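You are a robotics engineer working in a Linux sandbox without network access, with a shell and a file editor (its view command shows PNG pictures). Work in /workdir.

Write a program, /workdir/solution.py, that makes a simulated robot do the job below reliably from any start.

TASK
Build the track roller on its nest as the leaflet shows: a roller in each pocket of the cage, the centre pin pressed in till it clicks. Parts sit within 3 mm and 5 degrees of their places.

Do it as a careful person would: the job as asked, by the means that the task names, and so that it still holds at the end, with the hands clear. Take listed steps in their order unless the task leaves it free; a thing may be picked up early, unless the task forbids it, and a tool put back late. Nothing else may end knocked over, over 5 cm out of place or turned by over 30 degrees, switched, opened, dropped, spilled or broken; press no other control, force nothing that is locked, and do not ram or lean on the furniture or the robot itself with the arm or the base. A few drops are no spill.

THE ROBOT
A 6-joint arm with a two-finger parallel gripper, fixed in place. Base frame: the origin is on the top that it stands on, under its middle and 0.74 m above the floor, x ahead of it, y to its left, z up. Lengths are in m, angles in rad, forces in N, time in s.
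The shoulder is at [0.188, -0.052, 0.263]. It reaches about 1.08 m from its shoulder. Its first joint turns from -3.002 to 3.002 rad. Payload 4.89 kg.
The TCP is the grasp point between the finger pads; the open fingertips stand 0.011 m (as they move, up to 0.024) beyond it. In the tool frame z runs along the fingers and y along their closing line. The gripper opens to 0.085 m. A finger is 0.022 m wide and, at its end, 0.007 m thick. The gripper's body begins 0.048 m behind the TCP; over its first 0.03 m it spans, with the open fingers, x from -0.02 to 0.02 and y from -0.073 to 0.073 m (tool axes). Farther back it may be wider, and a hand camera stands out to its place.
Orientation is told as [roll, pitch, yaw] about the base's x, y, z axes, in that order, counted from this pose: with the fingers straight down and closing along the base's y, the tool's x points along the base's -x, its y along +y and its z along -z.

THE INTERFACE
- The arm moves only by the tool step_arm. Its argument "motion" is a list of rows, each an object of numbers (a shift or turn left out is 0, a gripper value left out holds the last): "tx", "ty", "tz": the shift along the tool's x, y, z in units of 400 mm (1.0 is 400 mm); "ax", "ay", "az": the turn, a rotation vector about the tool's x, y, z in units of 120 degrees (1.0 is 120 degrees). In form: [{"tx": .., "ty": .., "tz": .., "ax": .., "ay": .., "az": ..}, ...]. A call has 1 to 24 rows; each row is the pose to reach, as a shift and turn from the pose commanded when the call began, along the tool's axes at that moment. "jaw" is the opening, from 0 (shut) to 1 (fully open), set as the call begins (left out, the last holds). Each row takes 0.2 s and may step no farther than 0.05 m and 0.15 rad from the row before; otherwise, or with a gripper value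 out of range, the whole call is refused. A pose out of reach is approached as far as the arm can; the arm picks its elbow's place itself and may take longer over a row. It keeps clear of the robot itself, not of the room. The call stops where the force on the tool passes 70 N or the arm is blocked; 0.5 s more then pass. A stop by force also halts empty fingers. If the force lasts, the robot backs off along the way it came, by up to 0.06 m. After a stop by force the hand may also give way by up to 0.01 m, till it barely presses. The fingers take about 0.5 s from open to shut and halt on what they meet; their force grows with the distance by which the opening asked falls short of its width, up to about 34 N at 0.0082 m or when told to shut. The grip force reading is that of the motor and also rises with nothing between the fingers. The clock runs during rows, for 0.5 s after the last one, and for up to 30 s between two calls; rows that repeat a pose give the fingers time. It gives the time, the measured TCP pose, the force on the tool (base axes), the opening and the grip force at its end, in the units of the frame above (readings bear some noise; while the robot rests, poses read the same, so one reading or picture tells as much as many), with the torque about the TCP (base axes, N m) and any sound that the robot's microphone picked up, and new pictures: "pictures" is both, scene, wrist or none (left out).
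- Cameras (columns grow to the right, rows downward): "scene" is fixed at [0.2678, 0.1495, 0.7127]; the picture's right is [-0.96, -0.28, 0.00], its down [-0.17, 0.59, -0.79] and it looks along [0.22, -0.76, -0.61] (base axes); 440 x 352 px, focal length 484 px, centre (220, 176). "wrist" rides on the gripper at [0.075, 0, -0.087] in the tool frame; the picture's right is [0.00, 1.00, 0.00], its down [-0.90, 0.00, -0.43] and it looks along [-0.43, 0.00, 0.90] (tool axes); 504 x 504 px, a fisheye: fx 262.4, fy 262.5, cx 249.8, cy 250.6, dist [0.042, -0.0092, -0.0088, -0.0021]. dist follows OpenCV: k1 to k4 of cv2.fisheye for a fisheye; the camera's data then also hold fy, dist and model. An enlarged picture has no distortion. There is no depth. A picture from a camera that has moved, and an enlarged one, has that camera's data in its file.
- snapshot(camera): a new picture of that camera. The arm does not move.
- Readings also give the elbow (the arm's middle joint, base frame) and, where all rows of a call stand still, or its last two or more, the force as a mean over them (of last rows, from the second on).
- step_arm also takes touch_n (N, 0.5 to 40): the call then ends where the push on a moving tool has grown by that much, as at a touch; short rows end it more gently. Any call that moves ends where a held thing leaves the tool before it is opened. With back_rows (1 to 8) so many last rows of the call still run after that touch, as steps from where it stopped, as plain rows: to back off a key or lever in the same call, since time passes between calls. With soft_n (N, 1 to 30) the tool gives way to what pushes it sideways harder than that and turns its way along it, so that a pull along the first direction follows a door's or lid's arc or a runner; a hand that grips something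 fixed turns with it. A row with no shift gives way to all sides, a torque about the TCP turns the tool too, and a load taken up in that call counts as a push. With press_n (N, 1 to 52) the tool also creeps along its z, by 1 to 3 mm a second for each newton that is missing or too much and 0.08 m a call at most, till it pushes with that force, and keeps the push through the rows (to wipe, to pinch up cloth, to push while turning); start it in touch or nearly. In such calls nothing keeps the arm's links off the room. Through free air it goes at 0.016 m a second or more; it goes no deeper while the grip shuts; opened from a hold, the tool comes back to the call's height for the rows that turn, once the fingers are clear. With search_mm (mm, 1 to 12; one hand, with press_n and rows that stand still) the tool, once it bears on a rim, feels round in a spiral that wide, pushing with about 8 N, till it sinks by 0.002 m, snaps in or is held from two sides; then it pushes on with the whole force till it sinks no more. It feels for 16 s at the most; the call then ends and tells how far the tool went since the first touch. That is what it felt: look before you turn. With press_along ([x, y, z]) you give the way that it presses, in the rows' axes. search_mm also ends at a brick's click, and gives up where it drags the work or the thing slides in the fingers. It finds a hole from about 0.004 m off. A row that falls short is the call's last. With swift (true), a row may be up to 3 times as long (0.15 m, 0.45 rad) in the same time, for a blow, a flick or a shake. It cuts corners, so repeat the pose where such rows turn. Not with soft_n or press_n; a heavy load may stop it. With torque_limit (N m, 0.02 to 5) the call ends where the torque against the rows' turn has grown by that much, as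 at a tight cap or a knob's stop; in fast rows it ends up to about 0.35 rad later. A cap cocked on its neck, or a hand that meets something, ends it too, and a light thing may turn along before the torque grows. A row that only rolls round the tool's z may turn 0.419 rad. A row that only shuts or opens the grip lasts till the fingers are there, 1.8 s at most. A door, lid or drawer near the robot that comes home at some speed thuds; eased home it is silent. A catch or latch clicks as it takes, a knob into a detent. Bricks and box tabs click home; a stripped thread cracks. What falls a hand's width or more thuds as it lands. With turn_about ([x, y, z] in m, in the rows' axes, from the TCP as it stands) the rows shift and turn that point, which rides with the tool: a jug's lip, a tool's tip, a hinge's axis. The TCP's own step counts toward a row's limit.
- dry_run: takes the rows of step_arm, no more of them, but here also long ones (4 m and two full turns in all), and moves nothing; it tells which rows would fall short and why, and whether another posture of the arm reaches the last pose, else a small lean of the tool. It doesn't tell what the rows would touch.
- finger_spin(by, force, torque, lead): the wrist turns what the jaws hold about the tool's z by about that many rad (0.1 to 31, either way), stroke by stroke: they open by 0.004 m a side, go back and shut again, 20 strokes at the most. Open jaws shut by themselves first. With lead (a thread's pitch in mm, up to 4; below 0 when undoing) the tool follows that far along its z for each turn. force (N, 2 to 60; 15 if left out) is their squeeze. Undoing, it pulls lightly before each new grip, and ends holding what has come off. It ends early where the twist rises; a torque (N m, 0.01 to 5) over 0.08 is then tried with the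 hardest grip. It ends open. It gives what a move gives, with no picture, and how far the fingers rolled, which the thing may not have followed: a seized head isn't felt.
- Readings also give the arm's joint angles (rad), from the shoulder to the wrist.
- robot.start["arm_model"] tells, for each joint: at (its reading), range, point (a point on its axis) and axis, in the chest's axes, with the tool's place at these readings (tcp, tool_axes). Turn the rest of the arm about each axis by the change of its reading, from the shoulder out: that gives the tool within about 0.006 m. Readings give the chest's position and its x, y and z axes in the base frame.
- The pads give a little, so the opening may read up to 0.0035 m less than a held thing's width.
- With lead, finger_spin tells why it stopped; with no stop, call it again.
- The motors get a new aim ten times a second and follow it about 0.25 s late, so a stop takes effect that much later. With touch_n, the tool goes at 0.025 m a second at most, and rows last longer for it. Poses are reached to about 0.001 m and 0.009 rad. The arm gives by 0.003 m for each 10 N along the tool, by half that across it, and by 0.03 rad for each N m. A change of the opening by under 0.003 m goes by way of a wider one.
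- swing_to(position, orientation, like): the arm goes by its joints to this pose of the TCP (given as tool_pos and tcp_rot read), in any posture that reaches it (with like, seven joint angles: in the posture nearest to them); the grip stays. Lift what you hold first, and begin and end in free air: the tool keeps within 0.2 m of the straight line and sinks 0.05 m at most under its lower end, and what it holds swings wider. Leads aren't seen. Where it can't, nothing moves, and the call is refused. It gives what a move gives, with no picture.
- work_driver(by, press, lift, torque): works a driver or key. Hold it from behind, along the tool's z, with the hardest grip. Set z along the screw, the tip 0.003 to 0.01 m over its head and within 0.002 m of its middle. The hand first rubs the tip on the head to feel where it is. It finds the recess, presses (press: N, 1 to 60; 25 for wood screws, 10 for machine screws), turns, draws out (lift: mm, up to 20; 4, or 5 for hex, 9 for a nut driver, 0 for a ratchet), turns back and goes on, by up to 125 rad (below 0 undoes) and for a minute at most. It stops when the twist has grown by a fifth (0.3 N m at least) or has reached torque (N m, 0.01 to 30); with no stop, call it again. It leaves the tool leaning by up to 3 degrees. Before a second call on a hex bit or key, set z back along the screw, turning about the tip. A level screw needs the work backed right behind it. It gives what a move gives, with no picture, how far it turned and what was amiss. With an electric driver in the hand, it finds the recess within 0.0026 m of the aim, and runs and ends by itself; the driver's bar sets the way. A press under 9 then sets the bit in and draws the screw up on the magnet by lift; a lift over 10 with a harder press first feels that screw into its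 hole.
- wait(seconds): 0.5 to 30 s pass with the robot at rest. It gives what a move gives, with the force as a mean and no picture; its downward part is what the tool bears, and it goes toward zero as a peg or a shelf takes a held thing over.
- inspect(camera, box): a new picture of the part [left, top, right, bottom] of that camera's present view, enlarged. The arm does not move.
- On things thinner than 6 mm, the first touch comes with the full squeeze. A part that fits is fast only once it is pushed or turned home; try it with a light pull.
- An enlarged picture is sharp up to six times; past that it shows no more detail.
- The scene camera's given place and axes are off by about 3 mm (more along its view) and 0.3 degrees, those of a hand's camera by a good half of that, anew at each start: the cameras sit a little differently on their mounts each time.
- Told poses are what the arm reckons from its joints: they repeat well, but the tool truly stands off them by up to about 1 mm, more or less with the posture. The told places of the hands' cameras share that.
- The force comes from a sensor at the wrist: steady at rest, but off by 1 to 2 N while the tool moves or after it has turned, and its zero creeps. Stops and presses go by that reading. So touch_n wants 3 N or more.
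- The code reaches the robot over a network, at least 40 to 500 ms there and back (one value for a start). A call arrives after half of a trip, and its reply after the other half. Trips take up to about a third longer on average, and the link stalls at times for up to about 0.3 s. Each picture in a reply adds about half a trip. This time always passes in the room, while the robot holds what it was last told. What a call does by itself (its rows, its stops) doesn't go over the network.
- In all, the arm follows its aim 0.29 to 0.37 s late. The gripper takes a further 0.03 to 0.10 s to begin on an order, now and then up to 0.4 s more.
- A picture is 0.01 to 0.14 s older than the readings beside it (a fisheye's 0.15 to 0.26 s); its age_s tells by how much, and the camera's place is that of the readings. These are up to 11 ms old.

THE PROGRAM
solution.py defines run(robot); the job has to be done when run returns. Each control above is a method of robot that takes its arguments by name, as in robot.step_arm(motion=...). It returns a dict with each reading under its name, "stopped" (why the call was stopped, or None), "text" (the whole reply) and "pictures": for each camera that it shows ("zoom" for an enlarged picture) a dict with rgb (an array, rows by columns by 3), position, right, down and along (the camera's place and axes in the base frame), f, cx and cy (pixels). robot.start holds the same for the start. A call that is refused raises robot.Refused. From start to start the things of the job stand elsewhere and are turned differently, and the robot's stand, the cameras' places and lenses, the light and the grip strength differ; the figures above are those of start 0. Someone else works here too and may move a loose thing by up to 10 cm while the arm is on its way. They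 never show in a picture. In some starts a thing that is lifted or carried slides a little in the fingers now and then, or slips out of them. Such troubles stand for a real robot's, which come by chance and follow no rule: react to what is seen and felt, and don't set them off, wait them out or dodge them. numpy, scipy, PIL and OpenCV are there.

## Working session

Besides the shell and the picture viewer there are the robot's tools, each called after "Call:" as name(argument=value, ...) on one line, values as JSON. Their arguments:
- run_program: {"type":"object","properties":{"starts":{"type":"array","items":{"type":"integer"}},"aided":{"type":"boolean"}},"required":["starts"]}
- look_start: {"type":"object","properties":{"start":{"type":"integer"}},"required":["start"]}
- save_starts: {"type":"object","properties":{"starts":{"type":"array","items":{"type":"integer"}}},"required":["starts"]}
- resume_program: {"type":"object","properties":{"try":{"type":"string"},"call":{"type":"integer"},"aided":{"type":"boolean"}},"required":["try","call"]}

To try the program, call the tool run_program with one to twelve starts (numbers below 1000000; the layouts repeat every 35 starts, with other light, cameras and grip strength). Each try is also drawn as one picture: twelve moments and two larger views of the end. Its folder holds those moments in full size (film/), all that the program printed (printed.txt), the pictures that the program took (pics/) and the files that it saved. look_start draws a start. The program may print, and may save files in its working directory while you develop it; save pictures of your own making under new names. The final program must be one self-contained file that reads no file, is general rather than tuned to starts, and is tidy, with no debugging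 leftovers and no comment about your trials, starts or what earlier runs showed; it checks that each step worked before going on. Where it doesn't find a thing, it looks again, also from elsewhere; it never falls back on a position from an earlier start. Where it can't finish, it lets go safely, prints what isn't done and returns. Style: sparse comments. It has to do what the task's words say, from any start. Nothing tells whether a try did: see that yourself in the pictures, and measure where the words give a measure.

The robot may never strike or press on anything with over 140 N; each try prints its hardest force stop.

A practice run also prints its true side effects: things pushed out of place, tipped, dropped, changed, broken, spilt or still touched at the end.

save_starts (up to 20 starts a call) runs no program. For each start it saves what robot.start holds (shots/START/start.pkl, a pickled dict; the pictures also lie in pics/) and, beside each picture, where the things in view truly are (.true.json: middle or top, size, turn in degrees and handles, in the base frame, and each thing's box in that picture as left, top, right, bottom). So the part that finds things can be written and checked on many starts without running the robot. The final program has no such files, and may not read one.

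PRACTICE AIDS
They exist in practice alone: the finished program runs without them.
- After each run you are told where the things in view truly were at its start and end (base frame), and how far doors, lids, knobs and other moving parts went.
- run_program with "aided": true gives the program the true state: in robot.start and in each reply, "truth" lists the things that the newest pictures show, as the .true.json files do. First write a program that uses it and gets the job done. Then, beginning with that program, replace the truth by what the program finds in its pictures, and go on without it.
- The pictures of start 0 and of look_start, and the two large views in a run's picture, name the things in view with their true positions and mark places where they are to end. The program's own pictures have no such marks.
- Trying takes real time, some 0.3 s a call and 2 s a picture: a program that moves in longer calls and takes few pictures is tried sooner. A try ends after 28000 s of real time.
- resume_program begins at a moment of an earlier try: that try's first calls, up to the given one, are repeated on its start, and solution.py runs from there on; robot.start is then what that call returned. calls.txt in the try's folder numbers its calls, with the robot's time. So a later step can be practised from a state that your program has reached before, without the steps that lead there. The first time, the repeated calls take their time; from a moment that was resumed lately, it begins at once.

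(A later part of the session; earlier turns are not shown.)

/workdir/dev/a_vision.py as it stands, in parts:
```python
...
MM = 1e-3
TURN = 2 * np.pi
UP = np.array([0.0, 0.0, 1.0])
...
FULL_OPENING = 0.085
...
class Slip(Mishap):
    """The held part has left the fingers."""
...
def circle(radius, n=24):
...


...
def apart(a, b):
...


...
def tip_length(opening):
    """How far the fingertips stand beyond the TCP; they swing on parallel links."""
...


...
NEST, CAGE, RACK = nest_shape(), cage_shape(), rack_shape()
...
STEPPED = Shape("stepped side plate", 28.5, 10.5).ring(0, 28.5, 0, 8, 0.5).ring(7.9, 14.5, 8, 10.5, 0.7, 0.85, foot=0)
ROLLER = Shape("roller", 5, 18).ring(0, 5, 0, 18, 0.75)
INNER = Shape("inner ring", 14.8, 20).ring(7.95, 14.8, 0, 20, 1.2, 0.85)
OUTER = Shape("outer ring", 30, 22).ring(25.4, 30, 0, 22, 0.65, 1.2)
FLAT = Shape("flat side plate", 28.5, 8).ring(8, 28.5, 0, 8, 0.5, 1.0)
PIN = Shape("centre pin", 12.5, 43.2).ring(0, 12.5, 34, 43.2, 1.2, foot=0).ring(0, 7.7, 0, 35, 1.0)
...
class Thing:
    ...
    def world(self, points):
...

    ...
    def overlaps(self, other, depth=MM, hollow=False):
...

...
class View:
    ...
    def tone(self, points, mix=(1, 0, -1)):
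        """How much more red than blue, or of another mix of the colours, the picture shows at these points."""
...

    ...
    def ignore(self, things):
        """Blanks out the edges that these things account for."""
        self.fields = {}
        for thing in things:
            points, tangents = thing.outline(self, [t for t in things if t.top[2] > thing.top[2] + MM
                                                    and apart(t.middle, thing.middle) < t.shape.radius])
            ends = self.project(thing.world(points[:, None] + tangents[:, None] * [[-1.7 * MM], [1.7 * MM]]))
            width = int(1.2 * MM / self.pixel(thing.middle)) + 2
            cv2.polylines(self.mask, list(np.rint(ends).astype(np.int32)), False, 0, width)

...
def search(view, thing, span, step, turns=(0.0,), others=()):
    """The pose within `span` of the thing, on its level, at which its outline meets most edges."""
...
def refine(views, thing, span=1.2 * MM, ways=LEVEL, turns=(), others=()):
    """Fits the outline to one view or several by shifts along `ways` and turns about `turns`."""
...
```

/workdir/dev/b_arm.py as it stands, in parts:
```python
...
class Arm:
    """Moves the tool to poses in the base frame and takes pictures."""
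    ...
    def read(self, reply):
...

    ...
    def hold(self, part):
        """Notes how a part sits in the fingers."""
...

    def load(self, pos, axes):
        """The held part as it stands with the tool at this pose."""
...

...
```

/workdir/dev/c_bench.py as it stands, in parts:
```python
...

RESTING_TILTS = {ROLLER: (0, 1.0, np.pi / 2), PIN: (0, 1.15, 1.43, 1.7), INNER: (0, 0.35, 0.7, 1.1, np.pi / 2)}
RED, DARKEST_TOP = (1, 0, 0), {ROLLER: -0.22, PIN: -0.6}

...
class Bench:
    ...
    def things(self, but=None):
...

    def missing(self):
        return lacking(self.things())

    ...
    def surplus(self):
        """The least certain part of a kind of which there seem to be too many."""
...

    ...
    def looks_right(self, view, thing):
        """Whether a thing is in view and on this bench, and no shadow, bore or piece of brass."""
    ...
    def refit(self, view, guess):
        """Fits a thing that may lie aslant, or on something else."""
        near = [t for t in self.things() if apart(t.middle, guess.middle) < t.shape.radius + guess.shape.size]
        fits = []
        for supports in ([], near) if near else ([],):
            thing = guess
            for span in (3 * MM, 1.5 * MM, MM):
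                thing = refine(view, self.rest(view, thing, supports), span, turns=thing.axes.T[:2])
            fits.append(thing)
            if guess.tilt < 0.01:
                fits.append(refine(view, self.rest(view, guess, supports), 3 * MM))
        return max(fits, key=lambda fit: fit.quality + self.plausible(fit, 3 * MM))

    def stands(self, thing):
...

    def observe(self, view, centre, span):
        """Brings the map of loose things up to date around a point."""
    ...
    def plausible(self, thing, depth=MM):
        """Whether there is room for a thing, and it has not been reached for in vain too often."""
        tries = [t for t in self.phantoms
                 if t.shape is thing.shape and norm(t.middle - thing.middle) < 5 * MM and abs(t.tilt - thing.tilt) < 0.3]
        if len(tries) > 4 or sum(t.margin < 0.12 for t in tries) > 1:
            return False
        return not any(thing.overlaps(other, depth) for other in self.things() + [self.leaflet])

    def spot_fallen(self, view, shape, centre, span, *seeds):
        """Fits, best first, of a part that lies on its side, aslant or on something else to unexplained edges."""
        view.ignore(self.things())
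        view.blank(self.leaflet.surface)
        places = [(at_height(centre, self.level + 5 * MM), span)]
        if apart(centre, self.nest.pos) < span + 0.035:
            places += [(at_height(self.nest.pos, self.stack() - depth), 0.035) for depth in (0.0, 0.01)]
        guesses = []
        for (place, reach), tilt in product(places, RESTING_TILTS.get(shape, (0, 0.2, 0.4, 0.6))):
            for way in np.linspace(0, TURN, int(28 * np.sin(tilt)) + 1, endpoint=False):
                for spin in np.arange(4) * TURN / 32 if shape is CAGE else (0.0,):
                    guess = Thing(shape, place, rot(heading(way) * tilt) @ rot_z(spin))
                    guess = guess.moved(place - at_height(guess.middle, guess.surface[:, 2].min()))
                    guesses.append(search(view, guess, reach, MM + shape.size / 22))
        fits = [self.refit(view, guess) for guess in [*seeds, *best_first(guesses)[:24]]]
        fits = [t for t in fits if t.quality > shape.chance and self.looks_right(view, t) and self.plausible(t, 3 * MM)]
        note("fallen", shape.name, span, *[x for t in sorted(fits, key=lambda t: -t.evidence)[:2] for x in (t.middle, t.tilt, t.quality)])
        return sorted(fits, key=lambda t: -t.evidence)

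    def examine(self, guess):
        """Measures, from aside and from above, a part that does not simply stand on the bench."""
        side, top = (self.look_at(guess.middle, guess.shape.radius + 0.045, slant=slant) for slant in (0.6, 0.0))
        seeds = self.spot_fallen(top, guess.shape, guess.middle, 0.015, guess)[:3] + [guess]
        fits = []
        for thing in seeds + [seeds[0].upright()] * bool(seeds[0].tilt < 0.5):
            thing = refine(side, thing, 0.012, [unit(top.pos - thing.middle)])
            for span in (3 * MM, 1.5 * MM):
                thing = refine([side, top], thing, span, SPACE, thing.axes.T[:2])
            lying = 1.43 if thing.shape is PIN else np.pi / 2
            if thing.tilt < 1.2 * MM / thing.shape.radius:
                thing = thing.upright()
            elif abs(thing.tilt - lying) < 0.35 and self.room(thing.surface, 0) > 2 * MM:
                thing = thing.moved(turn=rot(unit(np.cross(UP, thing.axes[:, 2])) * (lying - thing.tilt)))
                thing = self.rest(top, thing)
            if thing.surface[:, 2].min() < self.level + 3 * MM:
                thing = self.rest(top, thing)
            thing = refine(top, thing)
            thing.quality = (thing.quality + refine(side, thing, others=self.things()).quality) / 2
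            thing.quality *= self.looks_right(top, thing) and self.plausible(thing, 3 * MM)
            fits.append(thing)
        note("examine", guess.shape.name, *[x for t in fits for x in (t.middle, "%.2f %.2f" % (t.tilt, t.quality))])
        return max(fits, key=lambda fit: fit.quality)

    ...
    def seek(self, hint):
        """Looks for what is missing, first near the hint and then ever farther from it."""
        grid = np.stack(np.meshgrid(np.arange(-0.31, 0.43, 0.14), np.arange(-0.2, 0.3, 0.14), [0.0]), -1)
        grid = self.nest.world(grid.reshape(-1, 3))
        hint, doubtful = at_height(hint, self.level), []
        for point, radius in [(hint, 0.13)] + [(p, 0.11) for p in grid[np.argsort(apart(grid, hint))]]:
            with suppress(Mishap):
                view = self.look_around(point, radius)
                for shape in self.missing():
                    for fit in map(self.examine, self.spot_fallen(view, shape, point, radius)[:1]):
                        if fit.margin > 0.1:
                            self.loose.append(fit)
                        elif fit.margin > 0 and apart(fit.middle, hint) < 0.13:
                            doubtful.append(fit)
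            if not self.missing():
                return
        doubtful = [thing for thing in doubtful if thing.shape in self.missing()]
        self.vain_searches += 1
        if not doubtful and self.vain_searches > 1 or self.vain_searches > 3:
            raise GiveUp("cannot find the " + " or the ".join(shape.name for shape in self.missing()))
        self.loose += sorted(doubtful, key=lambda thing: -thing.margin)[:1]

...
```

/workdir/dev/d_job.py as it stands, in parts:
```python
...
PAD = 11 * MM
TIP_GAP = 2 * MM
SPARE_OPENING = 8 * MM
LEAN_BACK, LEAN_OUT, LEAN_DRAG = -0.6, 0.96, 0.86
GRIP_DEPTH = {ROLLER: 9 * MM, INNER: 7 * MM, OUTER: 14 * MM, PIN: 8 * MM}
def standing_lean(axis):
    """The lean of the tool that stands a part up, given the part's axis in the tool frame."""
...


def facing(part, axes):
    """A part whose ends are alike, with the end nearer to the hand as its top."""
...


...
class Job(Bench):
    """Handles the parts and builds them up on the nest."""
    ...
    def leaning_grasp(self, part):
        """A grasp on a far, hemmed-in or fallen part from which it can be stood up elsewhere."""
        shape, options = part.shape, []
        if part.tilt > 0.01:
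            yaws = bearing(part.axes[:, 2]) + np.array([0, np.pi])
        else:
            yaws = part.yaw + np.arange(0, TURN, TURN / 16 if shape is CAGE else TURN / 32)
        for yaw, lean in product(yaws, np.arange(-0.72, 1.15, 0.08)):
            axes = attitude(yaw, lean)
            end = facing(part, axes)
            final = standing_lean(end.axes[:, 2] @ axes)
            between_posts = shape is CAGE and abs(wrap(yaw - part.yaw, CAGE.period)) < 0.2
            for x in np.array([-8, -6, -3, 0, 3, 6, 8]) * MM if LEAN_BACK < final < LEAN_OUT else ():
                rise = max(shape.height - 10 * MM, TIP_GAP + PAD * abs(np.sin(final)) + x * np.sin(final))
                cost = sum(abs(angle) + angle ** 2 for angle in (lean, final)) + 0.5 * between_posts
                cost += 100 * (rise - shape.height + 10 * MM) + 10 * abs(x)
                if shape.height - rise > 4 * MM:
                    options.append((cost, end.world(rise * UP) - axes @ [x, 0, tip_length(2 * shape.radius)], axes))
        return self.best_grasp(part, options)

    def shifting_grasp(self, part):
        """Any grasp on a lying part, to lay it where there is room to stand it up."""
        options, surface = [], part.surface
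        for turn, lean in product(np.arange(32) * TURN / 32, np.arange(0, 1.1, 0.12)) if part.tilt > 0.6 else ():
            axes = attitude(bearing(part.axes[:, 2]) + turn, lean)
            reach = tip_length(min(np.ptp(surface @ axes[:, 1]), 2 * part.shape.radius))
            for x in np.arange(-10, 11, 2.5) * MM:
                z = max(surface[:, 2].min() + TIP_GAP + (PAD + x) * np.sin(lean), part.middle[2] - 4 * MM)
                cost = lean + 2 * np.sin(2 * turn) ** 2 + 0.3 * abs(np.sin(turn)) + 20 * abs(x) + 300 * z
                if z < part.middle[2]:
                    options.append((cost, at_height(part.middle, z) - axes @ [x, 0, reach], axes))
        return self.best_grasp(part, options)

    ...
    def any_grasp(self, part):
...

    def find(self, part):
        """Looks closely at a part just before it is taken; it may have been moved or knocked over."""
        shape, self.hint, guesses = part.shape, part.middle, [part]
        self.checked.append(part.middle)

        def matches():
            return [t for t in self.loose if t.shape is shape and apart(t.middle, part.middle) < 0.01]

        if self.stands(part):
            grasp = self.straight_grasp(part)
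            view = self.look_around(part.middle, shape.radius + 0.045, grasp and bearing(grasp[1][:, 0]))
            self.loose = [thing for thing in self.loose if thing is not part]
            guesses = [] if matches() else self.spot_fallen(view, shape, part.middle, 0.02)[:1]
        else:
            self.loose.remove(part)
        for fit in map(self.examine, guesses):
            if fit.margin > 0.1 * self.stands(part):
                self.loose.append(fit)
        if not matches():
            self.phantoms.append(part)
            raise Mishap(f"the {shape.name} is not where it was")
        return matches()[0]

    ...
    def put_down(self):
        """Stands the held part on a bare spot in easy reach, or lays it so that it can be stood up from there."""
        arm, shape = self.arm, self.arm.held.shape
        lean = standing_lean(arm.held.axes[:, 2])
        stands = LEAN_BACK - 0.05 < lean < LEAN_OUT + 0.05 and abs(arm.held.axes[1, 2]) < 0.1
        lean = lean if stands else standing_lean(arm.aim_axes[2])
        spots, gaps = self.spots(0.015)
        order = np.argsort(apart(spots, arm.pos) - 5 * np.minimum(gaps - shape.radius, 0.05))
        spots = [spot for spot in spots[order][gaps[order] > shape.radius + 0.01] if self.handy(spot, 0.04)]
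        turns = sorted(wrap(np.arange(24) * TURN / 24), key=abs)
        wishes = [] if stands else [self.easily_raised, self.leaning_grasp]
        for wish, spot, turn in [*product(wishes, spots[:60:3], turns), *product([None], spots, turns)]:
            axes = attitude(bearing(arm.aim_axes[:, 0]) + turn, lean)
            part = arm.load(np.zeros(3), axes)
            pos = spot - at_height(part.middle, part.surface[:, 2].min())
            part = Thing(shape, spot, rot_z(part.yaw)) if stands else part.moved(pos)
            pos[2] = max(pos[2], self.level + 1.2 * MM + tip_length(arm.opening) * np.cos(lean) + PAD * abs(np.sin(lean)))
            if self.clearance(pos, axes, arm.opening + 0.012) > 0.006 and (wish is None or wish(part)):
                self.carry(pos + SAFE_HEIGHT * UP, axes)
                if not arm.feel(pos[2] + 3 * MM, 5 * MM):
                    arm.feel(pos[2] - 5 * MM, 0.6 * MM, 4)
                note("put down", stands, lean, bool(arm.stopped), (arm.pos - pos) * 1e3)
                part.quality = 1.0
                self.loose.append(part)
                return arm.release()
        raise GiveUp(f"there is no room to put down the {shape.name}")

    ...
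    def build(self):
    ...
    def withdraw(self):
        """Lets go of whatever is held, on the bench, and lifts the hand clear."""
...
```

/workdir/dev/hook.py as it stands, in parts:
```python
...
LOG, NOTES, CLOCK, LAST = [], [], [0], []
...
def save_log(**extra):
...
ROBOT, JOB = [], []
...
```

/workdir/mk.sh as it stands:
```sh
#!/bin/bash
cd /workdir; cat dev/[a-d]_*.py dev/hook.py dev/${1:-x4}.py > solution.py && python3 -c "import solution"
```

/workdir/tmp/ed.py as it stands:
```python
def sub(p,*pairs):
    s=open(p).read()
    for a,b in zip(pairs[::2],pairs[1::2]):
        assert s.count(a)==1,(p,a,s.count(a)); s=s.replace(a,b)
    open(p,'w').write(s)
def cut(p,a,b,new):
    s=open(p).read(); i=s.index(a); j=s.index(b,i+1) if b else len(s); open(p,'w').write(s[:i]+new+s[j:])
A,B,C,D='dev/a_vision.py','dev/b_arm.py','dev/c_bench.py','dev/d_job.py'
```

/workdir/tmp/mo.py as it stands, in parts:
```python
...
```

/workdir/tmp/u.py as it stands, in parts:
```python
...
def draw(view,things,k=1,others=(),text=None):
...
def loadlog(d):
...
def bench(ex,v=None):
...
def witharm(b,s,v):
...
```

View /workdir/tmp/a.png

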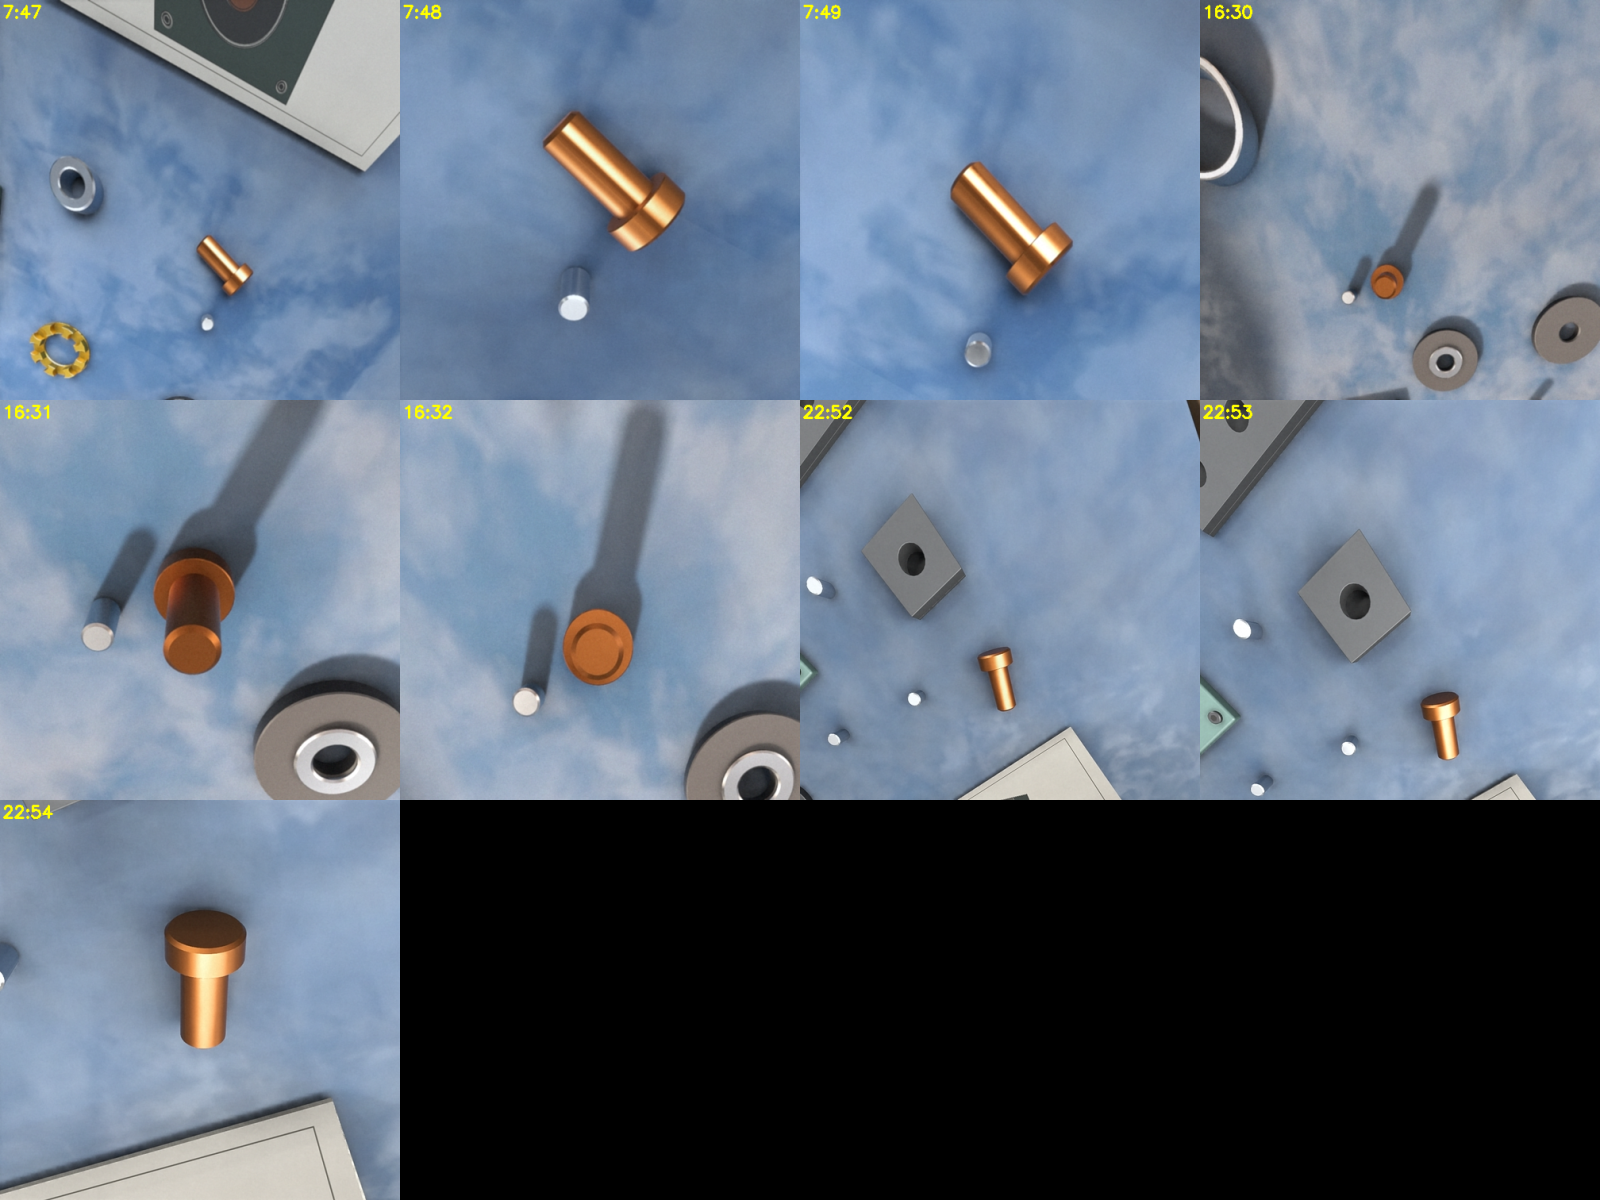

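```bash
cd /workdir && cat > tmp/t20.py <<'E'
exec(open('tmp/u.py').read())
for s,k,p in ((7,48,[.919,.201,0]),(22,54,[.416,-.808,0])):
  V,ex=loadlog(f'runs/027_start{s}'); v=V[k+1]; b=bench(ex,v); p=np.array(p)
  for j in range(k-6,k+2): print(j,V[j].tag,[(n,q.round(3),a[2,2].round(2)) for n,q,a in V[j].l['map'][1] if apart(q,p)<.035], sum(n=='roller' for n,q,a in V[j].l['map'][1]))
  b.loose=[t for t in b.loose if apart(t.pos,p)>.03]
  it=iter([V[k],V[k+1]]); b.look_at=lambda *a,**k: next(it)
  g=b.spot_fallen(v,PIN,p,.02)[0]; part=b.examine(g); print(b.looks_right(v,part),b.plausible(part,3*MM))
  for j in (k-1,k-2):
    w=V[j]; b.observe(w,p,.05)
    for t in b.loose:
      if apart(t.pos,p)<.03:
        spot=t.top+circle(2.5*MM); print(t.shape.name,t.quality,w.tone(spot),w.tone(spot,RED)); cv2.imwrite(f'tmp/a{s}.png',draw(w,[t],2))
    b.loose=[t for t in b.loose if apart(t.pos,p)>.03]
E
python3 tmp/t20.py | cut -c1-170
```

```text
42 look_at/<genexpr>/examine [] 8
43 look_at/<genexpr>/examine [] 8
44 look_at/<genexpr>/examine [] 8
45 look_at/<genexpr>/examine [] 8
46 look_at/<genexpr>/examine [] 8
47 look_at/look_around/seek [] 8
48 look_at/<genexpr>/examine [('roller', array([ 0.936,  0.201, -0.   ]), np.float64(1.0))] 9
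49 look_at/<genexpr>/examine [('roller', array([ 0.936,  0.201, -0.   ]), np.float64(1.0))] 9
fallen centre pin 0.02 [0.918 0.201 0.011] 1.449 0.685 [0.917 0.202 0.012] 1.521 0.484
fallen centre pin 0.015 [0.918 0.201 0.01 ] 1.451 0.695 [0.918 0.201 0.011] 1.45 0.684
examine centre pin [0.918 0.201 0.01 ] 1.43 0.61 [0.918 0.201 0.01 ] 1.43 0.60 [0.918 0.201 0.01 ] 1.43 0.61 [0.919 0.201 0.01 ] 1.43 0.60
True True
roller 0.6059873924862286 0.3167765140533447 5.540961265563965
48 look_at/<genexpr>/examine [] 8
49 look_at/<genexpr>/examine [] 8
50 look_at/<genexpr>/examine [] 8
51 look_at/<genexpr>/examine [] 8
52 look_at/look_around/seek [] 8
53 look_at/look_around/seek [('roller', array([ 0.402, -0.817,  0.   ]), np.float64(1.0)), ('roller', array([ 0.43 , -0.806,  0.   ]), np.float64(1.0))] 10
54 look_at/<genexpr>/examine [('roller', array([ 0.428, -0.806,  0.   ]), np.float64(1.0)), ('roller', array([ 0.402, -0.816,  0.   ]), np.float64(1.0))] 10
55 look_at/<genexpr>/examine [('roller', array([ 0.428, -0.806,  0.   ]), np.float64(1.0)), ('roller', array([ 0.402, -0.816,  0.   ]), np.float64(1.0))] 10
fallen centre pin 0.02 [ 0.416 -0.808  0.011] 1.417 0.727 [ 0.416 -0.808  0.011] 1.418 0.698
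fallen centre pin 0.015 [ 0.416 -0.808  0.011] 1.417 0.731 [ 0.416 -0.808  0.011] 1.418 0.729
examine centre pin [ 0.416 -0.808  0.011] 1.43 0.68 [ 0.416 -0.808  0.011] 1.43 0.68 [ 0.416 -0.808  0.011] 1.43 0.68 [ 0.416 -0.808  0.011] 1.43 0.68
True True
roller 0.6170473450493128 0.18160104751586914 5.587248802185059
roller 0.6827321974078879 0.2857978343963623 5.558104515075684
roller 0.6239265651341256 0.2582731246948242 5.555984973907471
```

```bash
cd /workdir && for f in runs/0{16,19,20,22,27}*/notes.txt; do grep -A1 "rearrange centre" $f | grep -v '^--' | paste - - | awk -v f=${f:5:11} '{print f,$2,"tilt",$9,"lean",$11,$14,$15,$16,$17,$18}'; done | cut -c1-100; cat > tmp/t20.py <<'E'
exec(open('tmp/u.py').read())
import re as _re
note=lambda *a:None
for s in (7,16,22,29):
  V,ex=loadlog(f'runs/027_start{s}'); L=open(f'runs/027_start{s}/notes.txt').read().splitlines()
  for l,nx in zip(L,L[1:]):
    if 'rearrange centre' in l and float(l.split()[8])>1:
      k=int(l.split()[1][1:]); p=np.array(_re.search(r'\[(.*?)\]',l).group(1).split(),float)
      v=V[k]; b=witharm(bench(ex,v),s,v); it=iter([V[k-1],V[k]]); b.look_at=lambda *a,**k: next(it)
      part=b.examine(b.spot_fallen(v,PIN,p,.02)[0]); g=b.leaning_grasp(part); kind='lean' if g else 'shift'; pos,axes=g or b.shifting_grasp(part)
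      f=lambda z:(((part.world(z*MM*UP)-pos)@axes-[0,0,tip_length(.025)])*1e3).round(1)
      print(s,k,kind,'head from',f(34),'to',f(42),'SLIP' if 'left' in nx else '')
E
python3 tmp/t20.py
```

```text
016_start22 p14 tilt 0.0000 lean 0.3200 put down True 0.3210 True
016_start22 p131 tilt 0.0000 lean -0.0000 put down True 0.0000 True
019_start69 p94 tilt 1.4202 lean -0.4800 put down True 0.9442 True
020_start11 p13 tilt 0.0000 lean 0.1600 put down True 0.1610 True
020_start11 p169 tilt 1.4203 lean 0.0000 put down False 0.0000 True
020_start11 p171 tilt 1.4244 lean -0.4800 STOP stopped in row 12:
020_start11 p176 tilt 1.4126 lean -0.5600 put down True 0.8535 True
020_start26 p116 tilt 1.4308 lean -0.7200 put down True 0.7138 True
020_start39 p125 tilt 0.0000 lean -0.0000 put down True -0.0000 True
020_start39 p126 tilt 0.0000 lean -0.0000 put down True -0.0010 True
020_start39 p127 tilt 0.0000 lean -0.0000 put down True -0.0020 True
020_start39 p128 tilt 0.0000 lean -0.0000 put down True -0.0020 True
020_start39 p129 tilt 0.0000 lean -0.0000 put down True -0.0020 True
020_start39 p130 tilt 0.0000 lean -0.0000 put down True -0.0040 True
020_start39 p131 tilt 0.0000 lean -0.0000 put down True -0.0020 True
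020_start39 p132 tilt 0.0000 lean -0.0000 put down True 0.0030 True
020_start39 p133 tilt 0.0000 lean -0.0000 put down True 0.0030 True
020_start39 p134 tilt 0.0000 lean -0.0000 put down True 0.0020 True
020_start39 p135 tilt 0.0000 lean -0.0000 put down True 0.0020 True
020_start39 p136 tilt 0.0000 lean -0.0000 put down True -0.0000 True
020_start39 p137 tilt 0.0000 lean -0.0000 put down True -0.0000 True
020_start39 p138 tilt 0.0000 lean -0.0000 put down True -0.0000 True
020_start39 p139 tilt 0.0000 lean -0.0000 put down True -0.0020 True
020_start39 p140 tilt 0.0000 lean -0.0000 put down True 0.0000 True
020_start39 p141 tilt 0.0000 lean -0.0000 put down True -0.0020 True
020_start39 p142 tilt 0.0000 lean -0.0000 put down True -0.0010 True
020_start39 p143 tilt 0.0000 lean -0.0000 put down True -0.0020 True
020_start39 p144 tilt 0.0000 lean -0.0000 put down True -0.0020 True
020_start39 p145 tilt 0.0000 lean -0.0000 put down True -0.0020 True
020_start39 p146 tilt 0.0000 lean -0.0000 put down True -0.0020 True
020_start39 p147 tilt 0.0000 lean -0.0000 put down True -0.0020 True
020_start39 p148 tilt 0.0000 lean -0.0000 put down True -0.0030 True
020_start39 p149 tilt 0.0000 lean -0.0000 put down True -0.0000 True
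020_start39 p150 tilt 0.0000 lean -0.0000 put down True -0.0020 True
020_start39 p151 tilt 0.0000 lean -0.0000 put down True -0.0040 True
020_start39 p152 tilt 0.0000 lean -0.0000 put down True 0.0030 True
020_start39 p153 tilt 0.0000 lean -0.0000 put down True 0.0020 True
020_start39 p154 tilt 0.0000 lean -0.0000 put down True 0.0000 True
020_start39 p155 tilt 0.0000 lean -0.0000 put down True 0.0000 True
020_start39 p156 tilt 0.0000 lean -0.0000 put down True -0.0030 True
020_start39 p157 tilt 0.0000 lean -0.0000 put down True -0.0040 True
020_start39 p158 tilt 0.0000 lean -0.0000 put down True -0.0010 True
020_start39 p159 tilt 0.0000 lean -0.0000 put down True -0.0040 True
020_start39 p160 tilt 0.0000 lean -0.0000 put down True 0.0000 True
020_start39 p161 tilt 0.0000 lean -0.0000 put down True 0.0000 True
020_start39 p162 tilt 0.0000 lean -0.0000 put down True -0.0000 True
020_start39 p163 tilt 0.0000 lean -0.0000 put down True -0.0020 True
020_start39 p164 tilt 0.0000 lean -0.0000 put down True -0.0040 True
020_start39 p165 tilt 0.0000 lean -0.0000 put down True -0.0040 True
022_start16 p13 tilt 0.0000 lean -0.5600 put down True -0.5620 True
022_start4/ p30 tilt 1.4300 lean -0.7200 STOP stopped in row 8:
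022_start4/ p35 tilt 1.4300 lean -0.6400 STOP stopped in row 22:
022_start4/ p44 tilt 1.4300 lean -0.4800 put down True 0.9500 True
022_start4/ p64 tilt 1.4430 lean 0.8800 put down True -0.5630 True
022_start4/ p73 tilt 1.4300 lean 0.8400 put down False 0.8400 True
022_start4/ p75 tilt 1.4300 lean -0.7200 put down True 0.7110 True
022_start4/ p81 tilt 1.4300 lean 0.6000 put down False 0.6000 True
022_start4/ p83 tilt 1.4300 lean -0.4800 put down True 0.9480 True
022_start7/ p43 tilt 1.4300 lean 0.3600 put down False 0.3600 True
022_start7/ p45 tilt 1.4300 lean -0.5600 put down True 0.8700 True
022_start7/ p61 tilt 1.4300 lean -0.7200 put down True 0.7090 True
027_start16 p13 tilt 0.0000 lean -0.5600 put down True -0.5580 True
027_start16 p29 tilt 1.4300 lean 0.8800 STOP stopped in row 10:
027_start22 p13 tilt 0.0000 lean 0.3200 put down True 0.3230 True
027_start22 p31 tilt 1.4300 lean 0.3600 put down False 0.3600 True
027_start22 p35 tilt 1.4300 lean 0.8800 put down True -0.5540 True
027_start22 p49 tilt 1.4300 lean 0.0000 put down False 0.0000 True
027_start22 p51 tilt 1.4300 lean -0.7200 STOP stopped in row 9:
027_start29 p44 tilt 1.4300 lean -0.6400 put down True 0.7830 True
027_start29 p57 tilt 1.4300 lean 0.2400 put down False 0.2400 True
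027_start29 p59 tilt 1.4300 lean -0.7200 put down True 0.7150 True
027_start7/ p24 tilt 0.0000 lean 0.0800 put down True 0.0800 True
027_start7/ p30 tilt 1.4300 lean -0.6400 put down True 0.7910 True
027_start7/ p44 tilt 1.4300 lean 0.2400 put down False 0.2400 True
027_start7/ p46 tilt 1.4300 lean -0.6400 STOP stopped in row 8:
7 30 lean head from [ 0.6  0.  -0.6] to [ 6.3  0.  -6.2] 
7 44 shift head from [  1.4 -12.3  -5.6] to [  1.6 -20.2  -6.7] 
7 46 lean head from [ 0.6  0.  -0.6] to [ 6.3  0.  -6.2] SLIP
16 29 lean head from [-8.4 -0.  -0.7] to [-12.6  -0.   -7.5] SLIP
22 31 shift head from [ -0.2 -12.   -6.2] to [ -1.3 -19.8  -7.8] 
22 35 lean head from [-3.4  0.  -0.7] to [-7.6  0.  -7.5] 
22 49 shift head from [-12.3   0.   -5.7] to [-20.2  -0.   -6.9] 
22 51 lean head from [ 0.5  0.  -0.6] to [ 5.7 -0.  -6.7] SLIP
29 44 lean head from [ 0.6  0.  -0.6] to [ 6.3  0.  -6.2] 
29 57 shift head from [  3.7 -12.   -5. ] to [  5.5 -19.8  -5.7] 
29 59 lean head from [ 0.5 -0.  -0.6] to [ 5.7 -0.  -6.7] 
```

```bash
cd /workdir && cp -r dev tmp/dev_v5 && cat > tmp/e.py <<'E'
exec(open('tmp/ed.py').read())
sub(D,'''            for x in np.array([-8, -6, -3, 0, 3, 6, 8]) * MM if LEAN_BACK < final < LEAN_OUT else ():
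                rise = max(shape.height - 10 * MM, TIP_GAP + PAD * abs(np.sin(final)) + x * np.sin(final))
                cost = sum(abs(angle) + angle ** 2 for angle in (lean, final)) + 0.5 * between_posts
                cost += 100 * (rise - shape.height + 10 * MM) + 10 * abs(x)
                if shape.height - rise > 4 * MM:
                    options.append((cost, end.world(rise * UP) - axes @ [x, 0, tip_length(2 * shape.radius)], axes))
''','''            for x, depth in product(across, depths) if LEAN_BACK < final < LEAN_OUT else ():
                depth = min(depth, shape.height - TIP_GAP - PAD * abs(np.sin(final)) - x * np.sin(final))
                off_middle = abs(x + (depth - 4 * MM) * np.sin(final))
                cost = sum(abs(angle) + angle ** 2 for angle in (lean, final)) + 0.5 * between_posts
                cost += 10 * abs(x) - 100 * depth + 300 * max(off_middle - 6 * MM, 0)
                if depth > 4 * MM and (off_middle < 8 * MM or shape is not PIN):
                    point = end.top - depth * end.axes[:, 2]
                    options.append((cost, point - axes @ [x, 0, tip_length(2 * shape.radius)], axes))
''','''        shape, options = part.shape, []
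        if part.tilt > 0.01:''','''        shape, options = part.shape, []
        across, depths = np.array([-8, -6, -3, 0, 3, 6, 8]) * MM, np.array([10, 13, 16] if shape is PIN else [10]) * MM
        if part.tilt > 0.01:''',
'''        """Any grasp on a lying part, to lay it where there is room to stand it up."""
        options, surface = [], part.surface
        for turn, lean in product(np.arange(32) * TURN / 32, np.arange(0, 1.1, 0.12)) if part.tilt > 0.6 else ():
''','''        """Any grasp on a lying or upturned part, to lay it where there is room to stand it up."""
        options, surface = [], part.surface
        leans = np.arange(0.96, 0.4, -0.12) if part.tilt > UPTURNED else np.arange(0, 1.1, 0.12)
        for turn, lean in product(np.arange(32) * TURN / 32, leans) if part.tilt > 0.6 else ():
''',
'''cost = lean + 2 * np.sin(2 * turn) ** 2 + 0.3 * abs(np.sin(turn)) + 20 * abs(x) + 300 * z''',
'''cost = abs(lean - leans[0]) + 2 * np.sin(2 * turn) ** 2 + 0.3 * abs(np.sin(turn))
                cost += 20 * abs(x) + 300 * z''',
'''        lean = lean if stands else standing_lean(arm.aim_axes[2])
''','''        if not stands:
            lean = standing_lean(arm.aim_axes[2])
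            if arm.load(arm.aim, arm.aim_axes).tilt > UPTURNED:
                lean = max(lean - np.pi / 2, LEAN_BACK - 0.1)
''','TIP_GAP = 2 * MM\n','TIP_GAP = 2 * MM\nUPTURNED = 2.5\n',
'''            if fit.margin > 0.1 * self.stands(part):
                self.loose.append(fit)''','''            if fit.margin > 0.1 * self.stands(part):
                self.admit(fit)''')
sub(C,'''RESTING_TILTS = {ROLLER: (0, 1.0, np.pi / 2), PIN: (0, 1.15, 1.43, 1.7), INNER: (0, 0.35, 0.7, 1.1, np.pi / 2)}
''','''ASLANT = (0, 0.2, 0.4, 0.6)
RESTING_TILTS = {ROLLER: (0, 1.0, np.pi / 2), PIN: (0, 1.15, 1.43, 1.7, np.pi), INNER: (0, 0.35, 0.7, 1.1, np.pi / 2),
                 STEPPED: (*ASLANT, np.pi), CAGE: (*ASLANT, np.pi), OUTER: ASLANT, FLAT: ASLANT}
''','RESTING_TILTS.get(shape, (0, 0.2, 0.4, 0.6))','RESTING_TILTS[shape]',
'''    def missing(self):''','''    def certain(self, shape):
        """The things that cannot be mere glints on a fallen part of this shape."""
        return [t for t in self.things() if t not in self.loose or t.shape.radius >= shape.radius or t.quality > 0.76]

    def admit(self, part):
        self.loose = [thing for thing in self.loose if not part.overlaps(thing, 3 * MM)] + [part]

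    def missing(self):''',
'''        near = [t for t in self.things() if apart(t.middle, guess.middle) < t.shape.radius + guess.shape.size]
''','''        shape = guess.shape
        near = [t for t in self.certain(shape) if apart(t.middle, guess.middle) < t.shape.radius + shape.size]
''',
'for other in self.things() + [self.leaflet])\n\n    def spot','for other in self.certain(thing.shape) + [self.leaflet])\n\n    def spot',
'view.ignore(self.things())','view.ignore(self.certain(shape))',
'refine(side, thing, others=self.things())','refine(side, thing, others=self.certain(thing.shape))',
'''                        if fit.margin > 0.1:
                            self.loose.append(fit)''','''                        if fit.margin > 0.1:
                            self.admit(fit)''')
E
python3 tmp/e.py; cat > tmp/t25.py <<'E'
exec(open('tmp/u.py').read())
for s,k,p in ((7,48,[.919,.201,0]),(22,54,[.416,-.808,0]),(16,31,[.498,-.406,0])):
  V,ex=loadlog(f'runs/027_start{s}'); v=V[k+1]; b=witharm(bench(ex,v),s,v); p=np.array(p); arm=b.arm
  b.observe(V[k-1],p,.13)
  it=iter([V[k],V[k+1]]); b.look_at=lambda *a,**k: next(it)
  g=b.spot_fallen(V[k-1],PIN,p,.13)[0]; part=b.examine(g); b.admit(part); print(len(b.loose),b.missing(),b.surplus())
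  g=b.any_grasp(part); pos,axes=g; print(standing_lean(axes[2]), [(((part.world(z*MM*UP)-pos)@axes-[0,0,tip_length(.025)])*1e3).round(1) for z in (34,42)])
  b.loose.remove(part); arm.pos=arm.aim=pos; arm.axes=arm.aim_axes=axes; arm.opening=.02; arm.hold(facing(part,axes))
  def carry(p,a): print(p,standing_lean(a[2]),arm.load(p,a).tilt); raise Mishap
  b.carry=carry
  with suppress(Mishap): b.put_down()
E
python3 tmp/t25.py | cut -c1-150; python3 tmp/t20.py
```

```text
fallen centre pin 0.13 [0.918 0.198 0.011] 1.406 0.671 [0.918 0.198 0.012] 1.384 0.661
fallen centre pin 0.015 [0.918 0.201 0.011] 1.448 0.683 [0.918 0.201 0.011] 1.448 0.679
examine centre pin [0.918 0.201 0.011] 1.44 0.60 [0.918 0.201 0.011] 1.44 0.61 [0.918 0.201 0.011] 1.44 0.61 [0.918 0.201 0.011] 1.44 0.61
16 [] None
0.0 [array([-12.3,   0. ,  -5.7]), array([-20.2,   0. ,  -6.7])]
[0.8953 0.2175 0.0806] 0.0 1.4362032136339626
fallen centre pin 0.13 [ 0.416 -0.808  0.011] 1.408 0.878 [ 0.415 -0.807  0.012] 1.379 0.629
fallen centre pin 0.015 [ 0.416 -0.808  0.011] 1.418 0.728 [ 0.416 -0.808  0.011] 1.418 0.723
examine centre pin [ 0.416 -0.808  0.011] 1.41 0.73 [ 0.416 -0.808  0.011] 1.41 0.74 [ 0.416 -0.808  0.011] 1.41 0.73 [ 0.416 -0.808  0.011] 1.41 0.74
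16 [] None
-0.72 [array([ 1.3, -0. , -5.2]), array([  6.4,  -0. , -11.4])]
[ 0.4082 -0.7972  0.0977] 0.6899711232526192 0.0
fallen centre pin 0.13 [ 0.498 -0.406  0.021] 3.132 0.833 [ 0.498 -0.401  0.021] 0.0 0.451
fallen centre pin 0.015 [ 0.498 -0.406  0.021] 3.138 0.892 [ 0.498 -0.406  0.021] 3.137 0.891
examine centre pin [ 0.498 -0.406  0.021] 3.13 0.81 [ 0.498 -0.406  0.021] 3.13 0.81 [ 0.498 -0.406  0.021] 3.13 0.81
16 [] None
0.9600000000000001 [array([-6.9, -0.1,  4.8]), array([-13.4,  -0.2,   9.4])]
[ 0.5002 -0.374   0.0819] -0.6107963267948965 1.5707963267948968
7 30 lean head from [ 1.8 -0.  -4.8] to [  7.5   0.  -10.4] 
7 44 shift head from [  1.4 -12.3  -5.6] to [  1.6 -20.2  -6.7] 
7 46 lean head from [-0.8  0.  -4.4] to [ 5.3  0.  -9.5] SLIP
16 29 lean head from [ 1.8  0.  -4.8] to [  7.5   0.  -10.4] SLIP
22 31 shift head from [ -0.2 -12.   -6.2] to [ -1.3 -19.8  -7.8] 
22 35 lean head from [-0.6 -0.  -5.8] to [ -4.7  -0.  -12.6] 
22 49 shift head from [-12.3   0.   -5.7] to [-20.2  -0.   -6.9] 
22 51 lean head from [ 1.4  0.  -5.2] to [  6.6  -0.  -11.2] SLIP
29 44 lean head from [ 1.8  0.  -4.8] to [  7.5   0.  -10.4] 
29 57 shift head from [  3.7 -12.   -5. ] to [  5.5 -19.8  -5.7] 
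29 59 lean head from [ 1.4  0.  -5.2] to [  6.6   0.  -11.2] 
```

```bash
cd /workdir && cat > tmp/e.py <<'E'
exec(open('tmp/ed.py').read())
sub(A,'''account for."""
        self.fields = {}
''','''account for."""
        self.mask, self.fields = np.ones_like(self.mask), {}
''')
E
python3 tmp/e.py; cat dev/x7.py dev/x4.py; for f in runs/0{14,15,16,19}*/notes.txt; do grep -h "left the tool" $f | sed -E 's/.*row ([0-9]+).*one \[(.*)\].*/\1/' ; done | tr '\n' ' '
```

```text
_carry, _follow = Job.carry, Arm.follow
INJ = dict(at=None, plan={}, n=0)
def _inj_carry(self, pos, axes):
    k = len(self.built)
    if self.offered and k in INJ['plan'] and apart(pos, self.nest.pos) < 0.04:
        INJ['at'] = (pos, INJ['plan'].pop(k))
    try: _carry(self, pos, axes)
    finally: INJ['at'] = None
def _inj_follow(self, poses, **o):
    if INJ['at']:
        goal, d = INJ['at']
        k = next((i for i, p in enumerate(poses) if apart(p[0], goal) <= d and p[0][2] > 0.07), None)
        if k is not None:
            INJ['at'] = None; k = max(k, 1)
            _follow(self, poses[:k]); name, self.held = self.held.shape.name, None
            note('DROP', name, d, self.pos)
            _follow(self, poses[k:k + 3], jaw=float((self.opening + 0.006) / FULL_OPENING))
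            raise Slip(f'the {name} slipped (test {d:.3f})')
    return _follow(self, poses, **o)
Job.carry, Arm.follow = _inj_carry, _inj_follow
def run(robot):
    rng = np.random.default_rng(int(robot.start['pictures']['scene']['rgb'].sum()))
    for k in rng.choice([0, 1, 1, 2, 3, 4, 5, 6, 7, 8, 9, 10, 10, 11, 11, 12, 13, 13], 5): INJ['plan'][int(k)] = float(rng.choice([0.02, 0.03, 0.04, 0.06, 0.08, 0.12]))
    b = Job(robot); t0 = time.time(); ROBOT.append(robot)
    try:
        b.build(); print('done', b.arm.clicked)
    except Exception as e:
        note(traceback.format_exc()); print('FAIL', repr(e))
    try: b.withdraw(); b.arm.look()
    except Exception as e: print(repr(e))
    print(round(time.time() - t0), round(time.process_time()), [n.split(' ', 3)[0] + ' ' + n.split(' ', 3)[3] for n in NOTES if 'MISHAP' in n][:8])
    save_log(nest=(b.nest.pos, b.nest.axes), leaflet=(b.leaflet.pos, b.leaflet.axes))
def run(robot):
    b = Job(robot); t0 = time.time(); ROBOT.append(robot)
    try:
        b.build(); print('done', b.arm.clicked)
    except Exception as e:
        note(traceback.format_exc()); print('FAIL', repr(e))
    try: b.withdraw(); b.arm.look()
    except Exception as e: print(repr(e))
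    print(round(time.time() - t0), round(time.process_time()), [n.split(' ', 3)[0] + ' ' + n.split(' ', 3)[3] for n in NOTES if 'MISHAP' in n][:8])
    save_log(nest=(b.nest.pos, b.nest.axes), leaflet=(b.leaflet.pos, b.leaflet.axes))
1 7 17 9 18 15 9 8 14 8 7 10 8 10 10 12 12 8 9 8 9 8 6 8 11 1 9 8 6 8 8 9 
```

```bash
cd /workdir && cat > dev/x10.py <<'E'
_carry, _follow = Job.carry, Arm.follow
INJ = dict(at=None, plan={})
def _inj_carry(self, pos, axes):
    k = len(self.built)
    if self.offered and k in INJ['plan']: INJ['at'] = INJ['plan'].pop(k)
    try: _carry(self, pos, axes)
    finally: INJ['at'] = None
def _inj_follow(self, poses, **o):
    k = INJ['at']
    if k is not None:
        if k < len(poses) - 3:
            INJ['at'] = None; k = max(k, 1)
            _follow(self, poses[:k]); name, self.held = self.held.shape.name, None
            note('DROP', name, self.pos, apart(self.pos, JOB[0].nest.pos))
            _follow(self, poses[k:k + 3], jaw=float((self.opening + 0.006) / FULL_OPENING))
            raise Slip(f'the {name} slipped (test)')
        INJ['at'] -= len(poses)
    return _follow(self, poses, **o)
Job.carry, Arm.follow = _inj_carry, _inj_follow
def run(robot):
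    rng = np.random.default_rng(int(robot.start['pictures']['scene']['rgb'].sum()))
    for k in [*rng.choice([0, 1, 10, 11, 12], 3, False), *rng.choice(np.arange(2, 10), 2, False), 13]: INJ['plan'][int(k)] = int(rng.integers(3, 10))
    b = Job(robot); t0 = time.time(); ROBOT.append(robot)
    try:
        b.build(); print('done', b.arm.clicked)
    except Exception as e:
        note(traceback.format_exc()); print('FAIL', repr(e))
    try: b.withdraw()
    except Exception as e: print(repr(e))
    print(round(time.time() - t0), sum('DROP' in n for n in NOTES), [n.split(' ', 3)[0] + ' ' + n.split(' ', 3)[3] for n in NOTES if 'MISHAP' in n and 'test' not in n][:8])
    save_log(nest=(b.nest.pos, b.nest.axes), leaflet=(b.leaflet.pos, b.leaflet.axes))
E
./mk.sh x10
```

```text
(no output)
```

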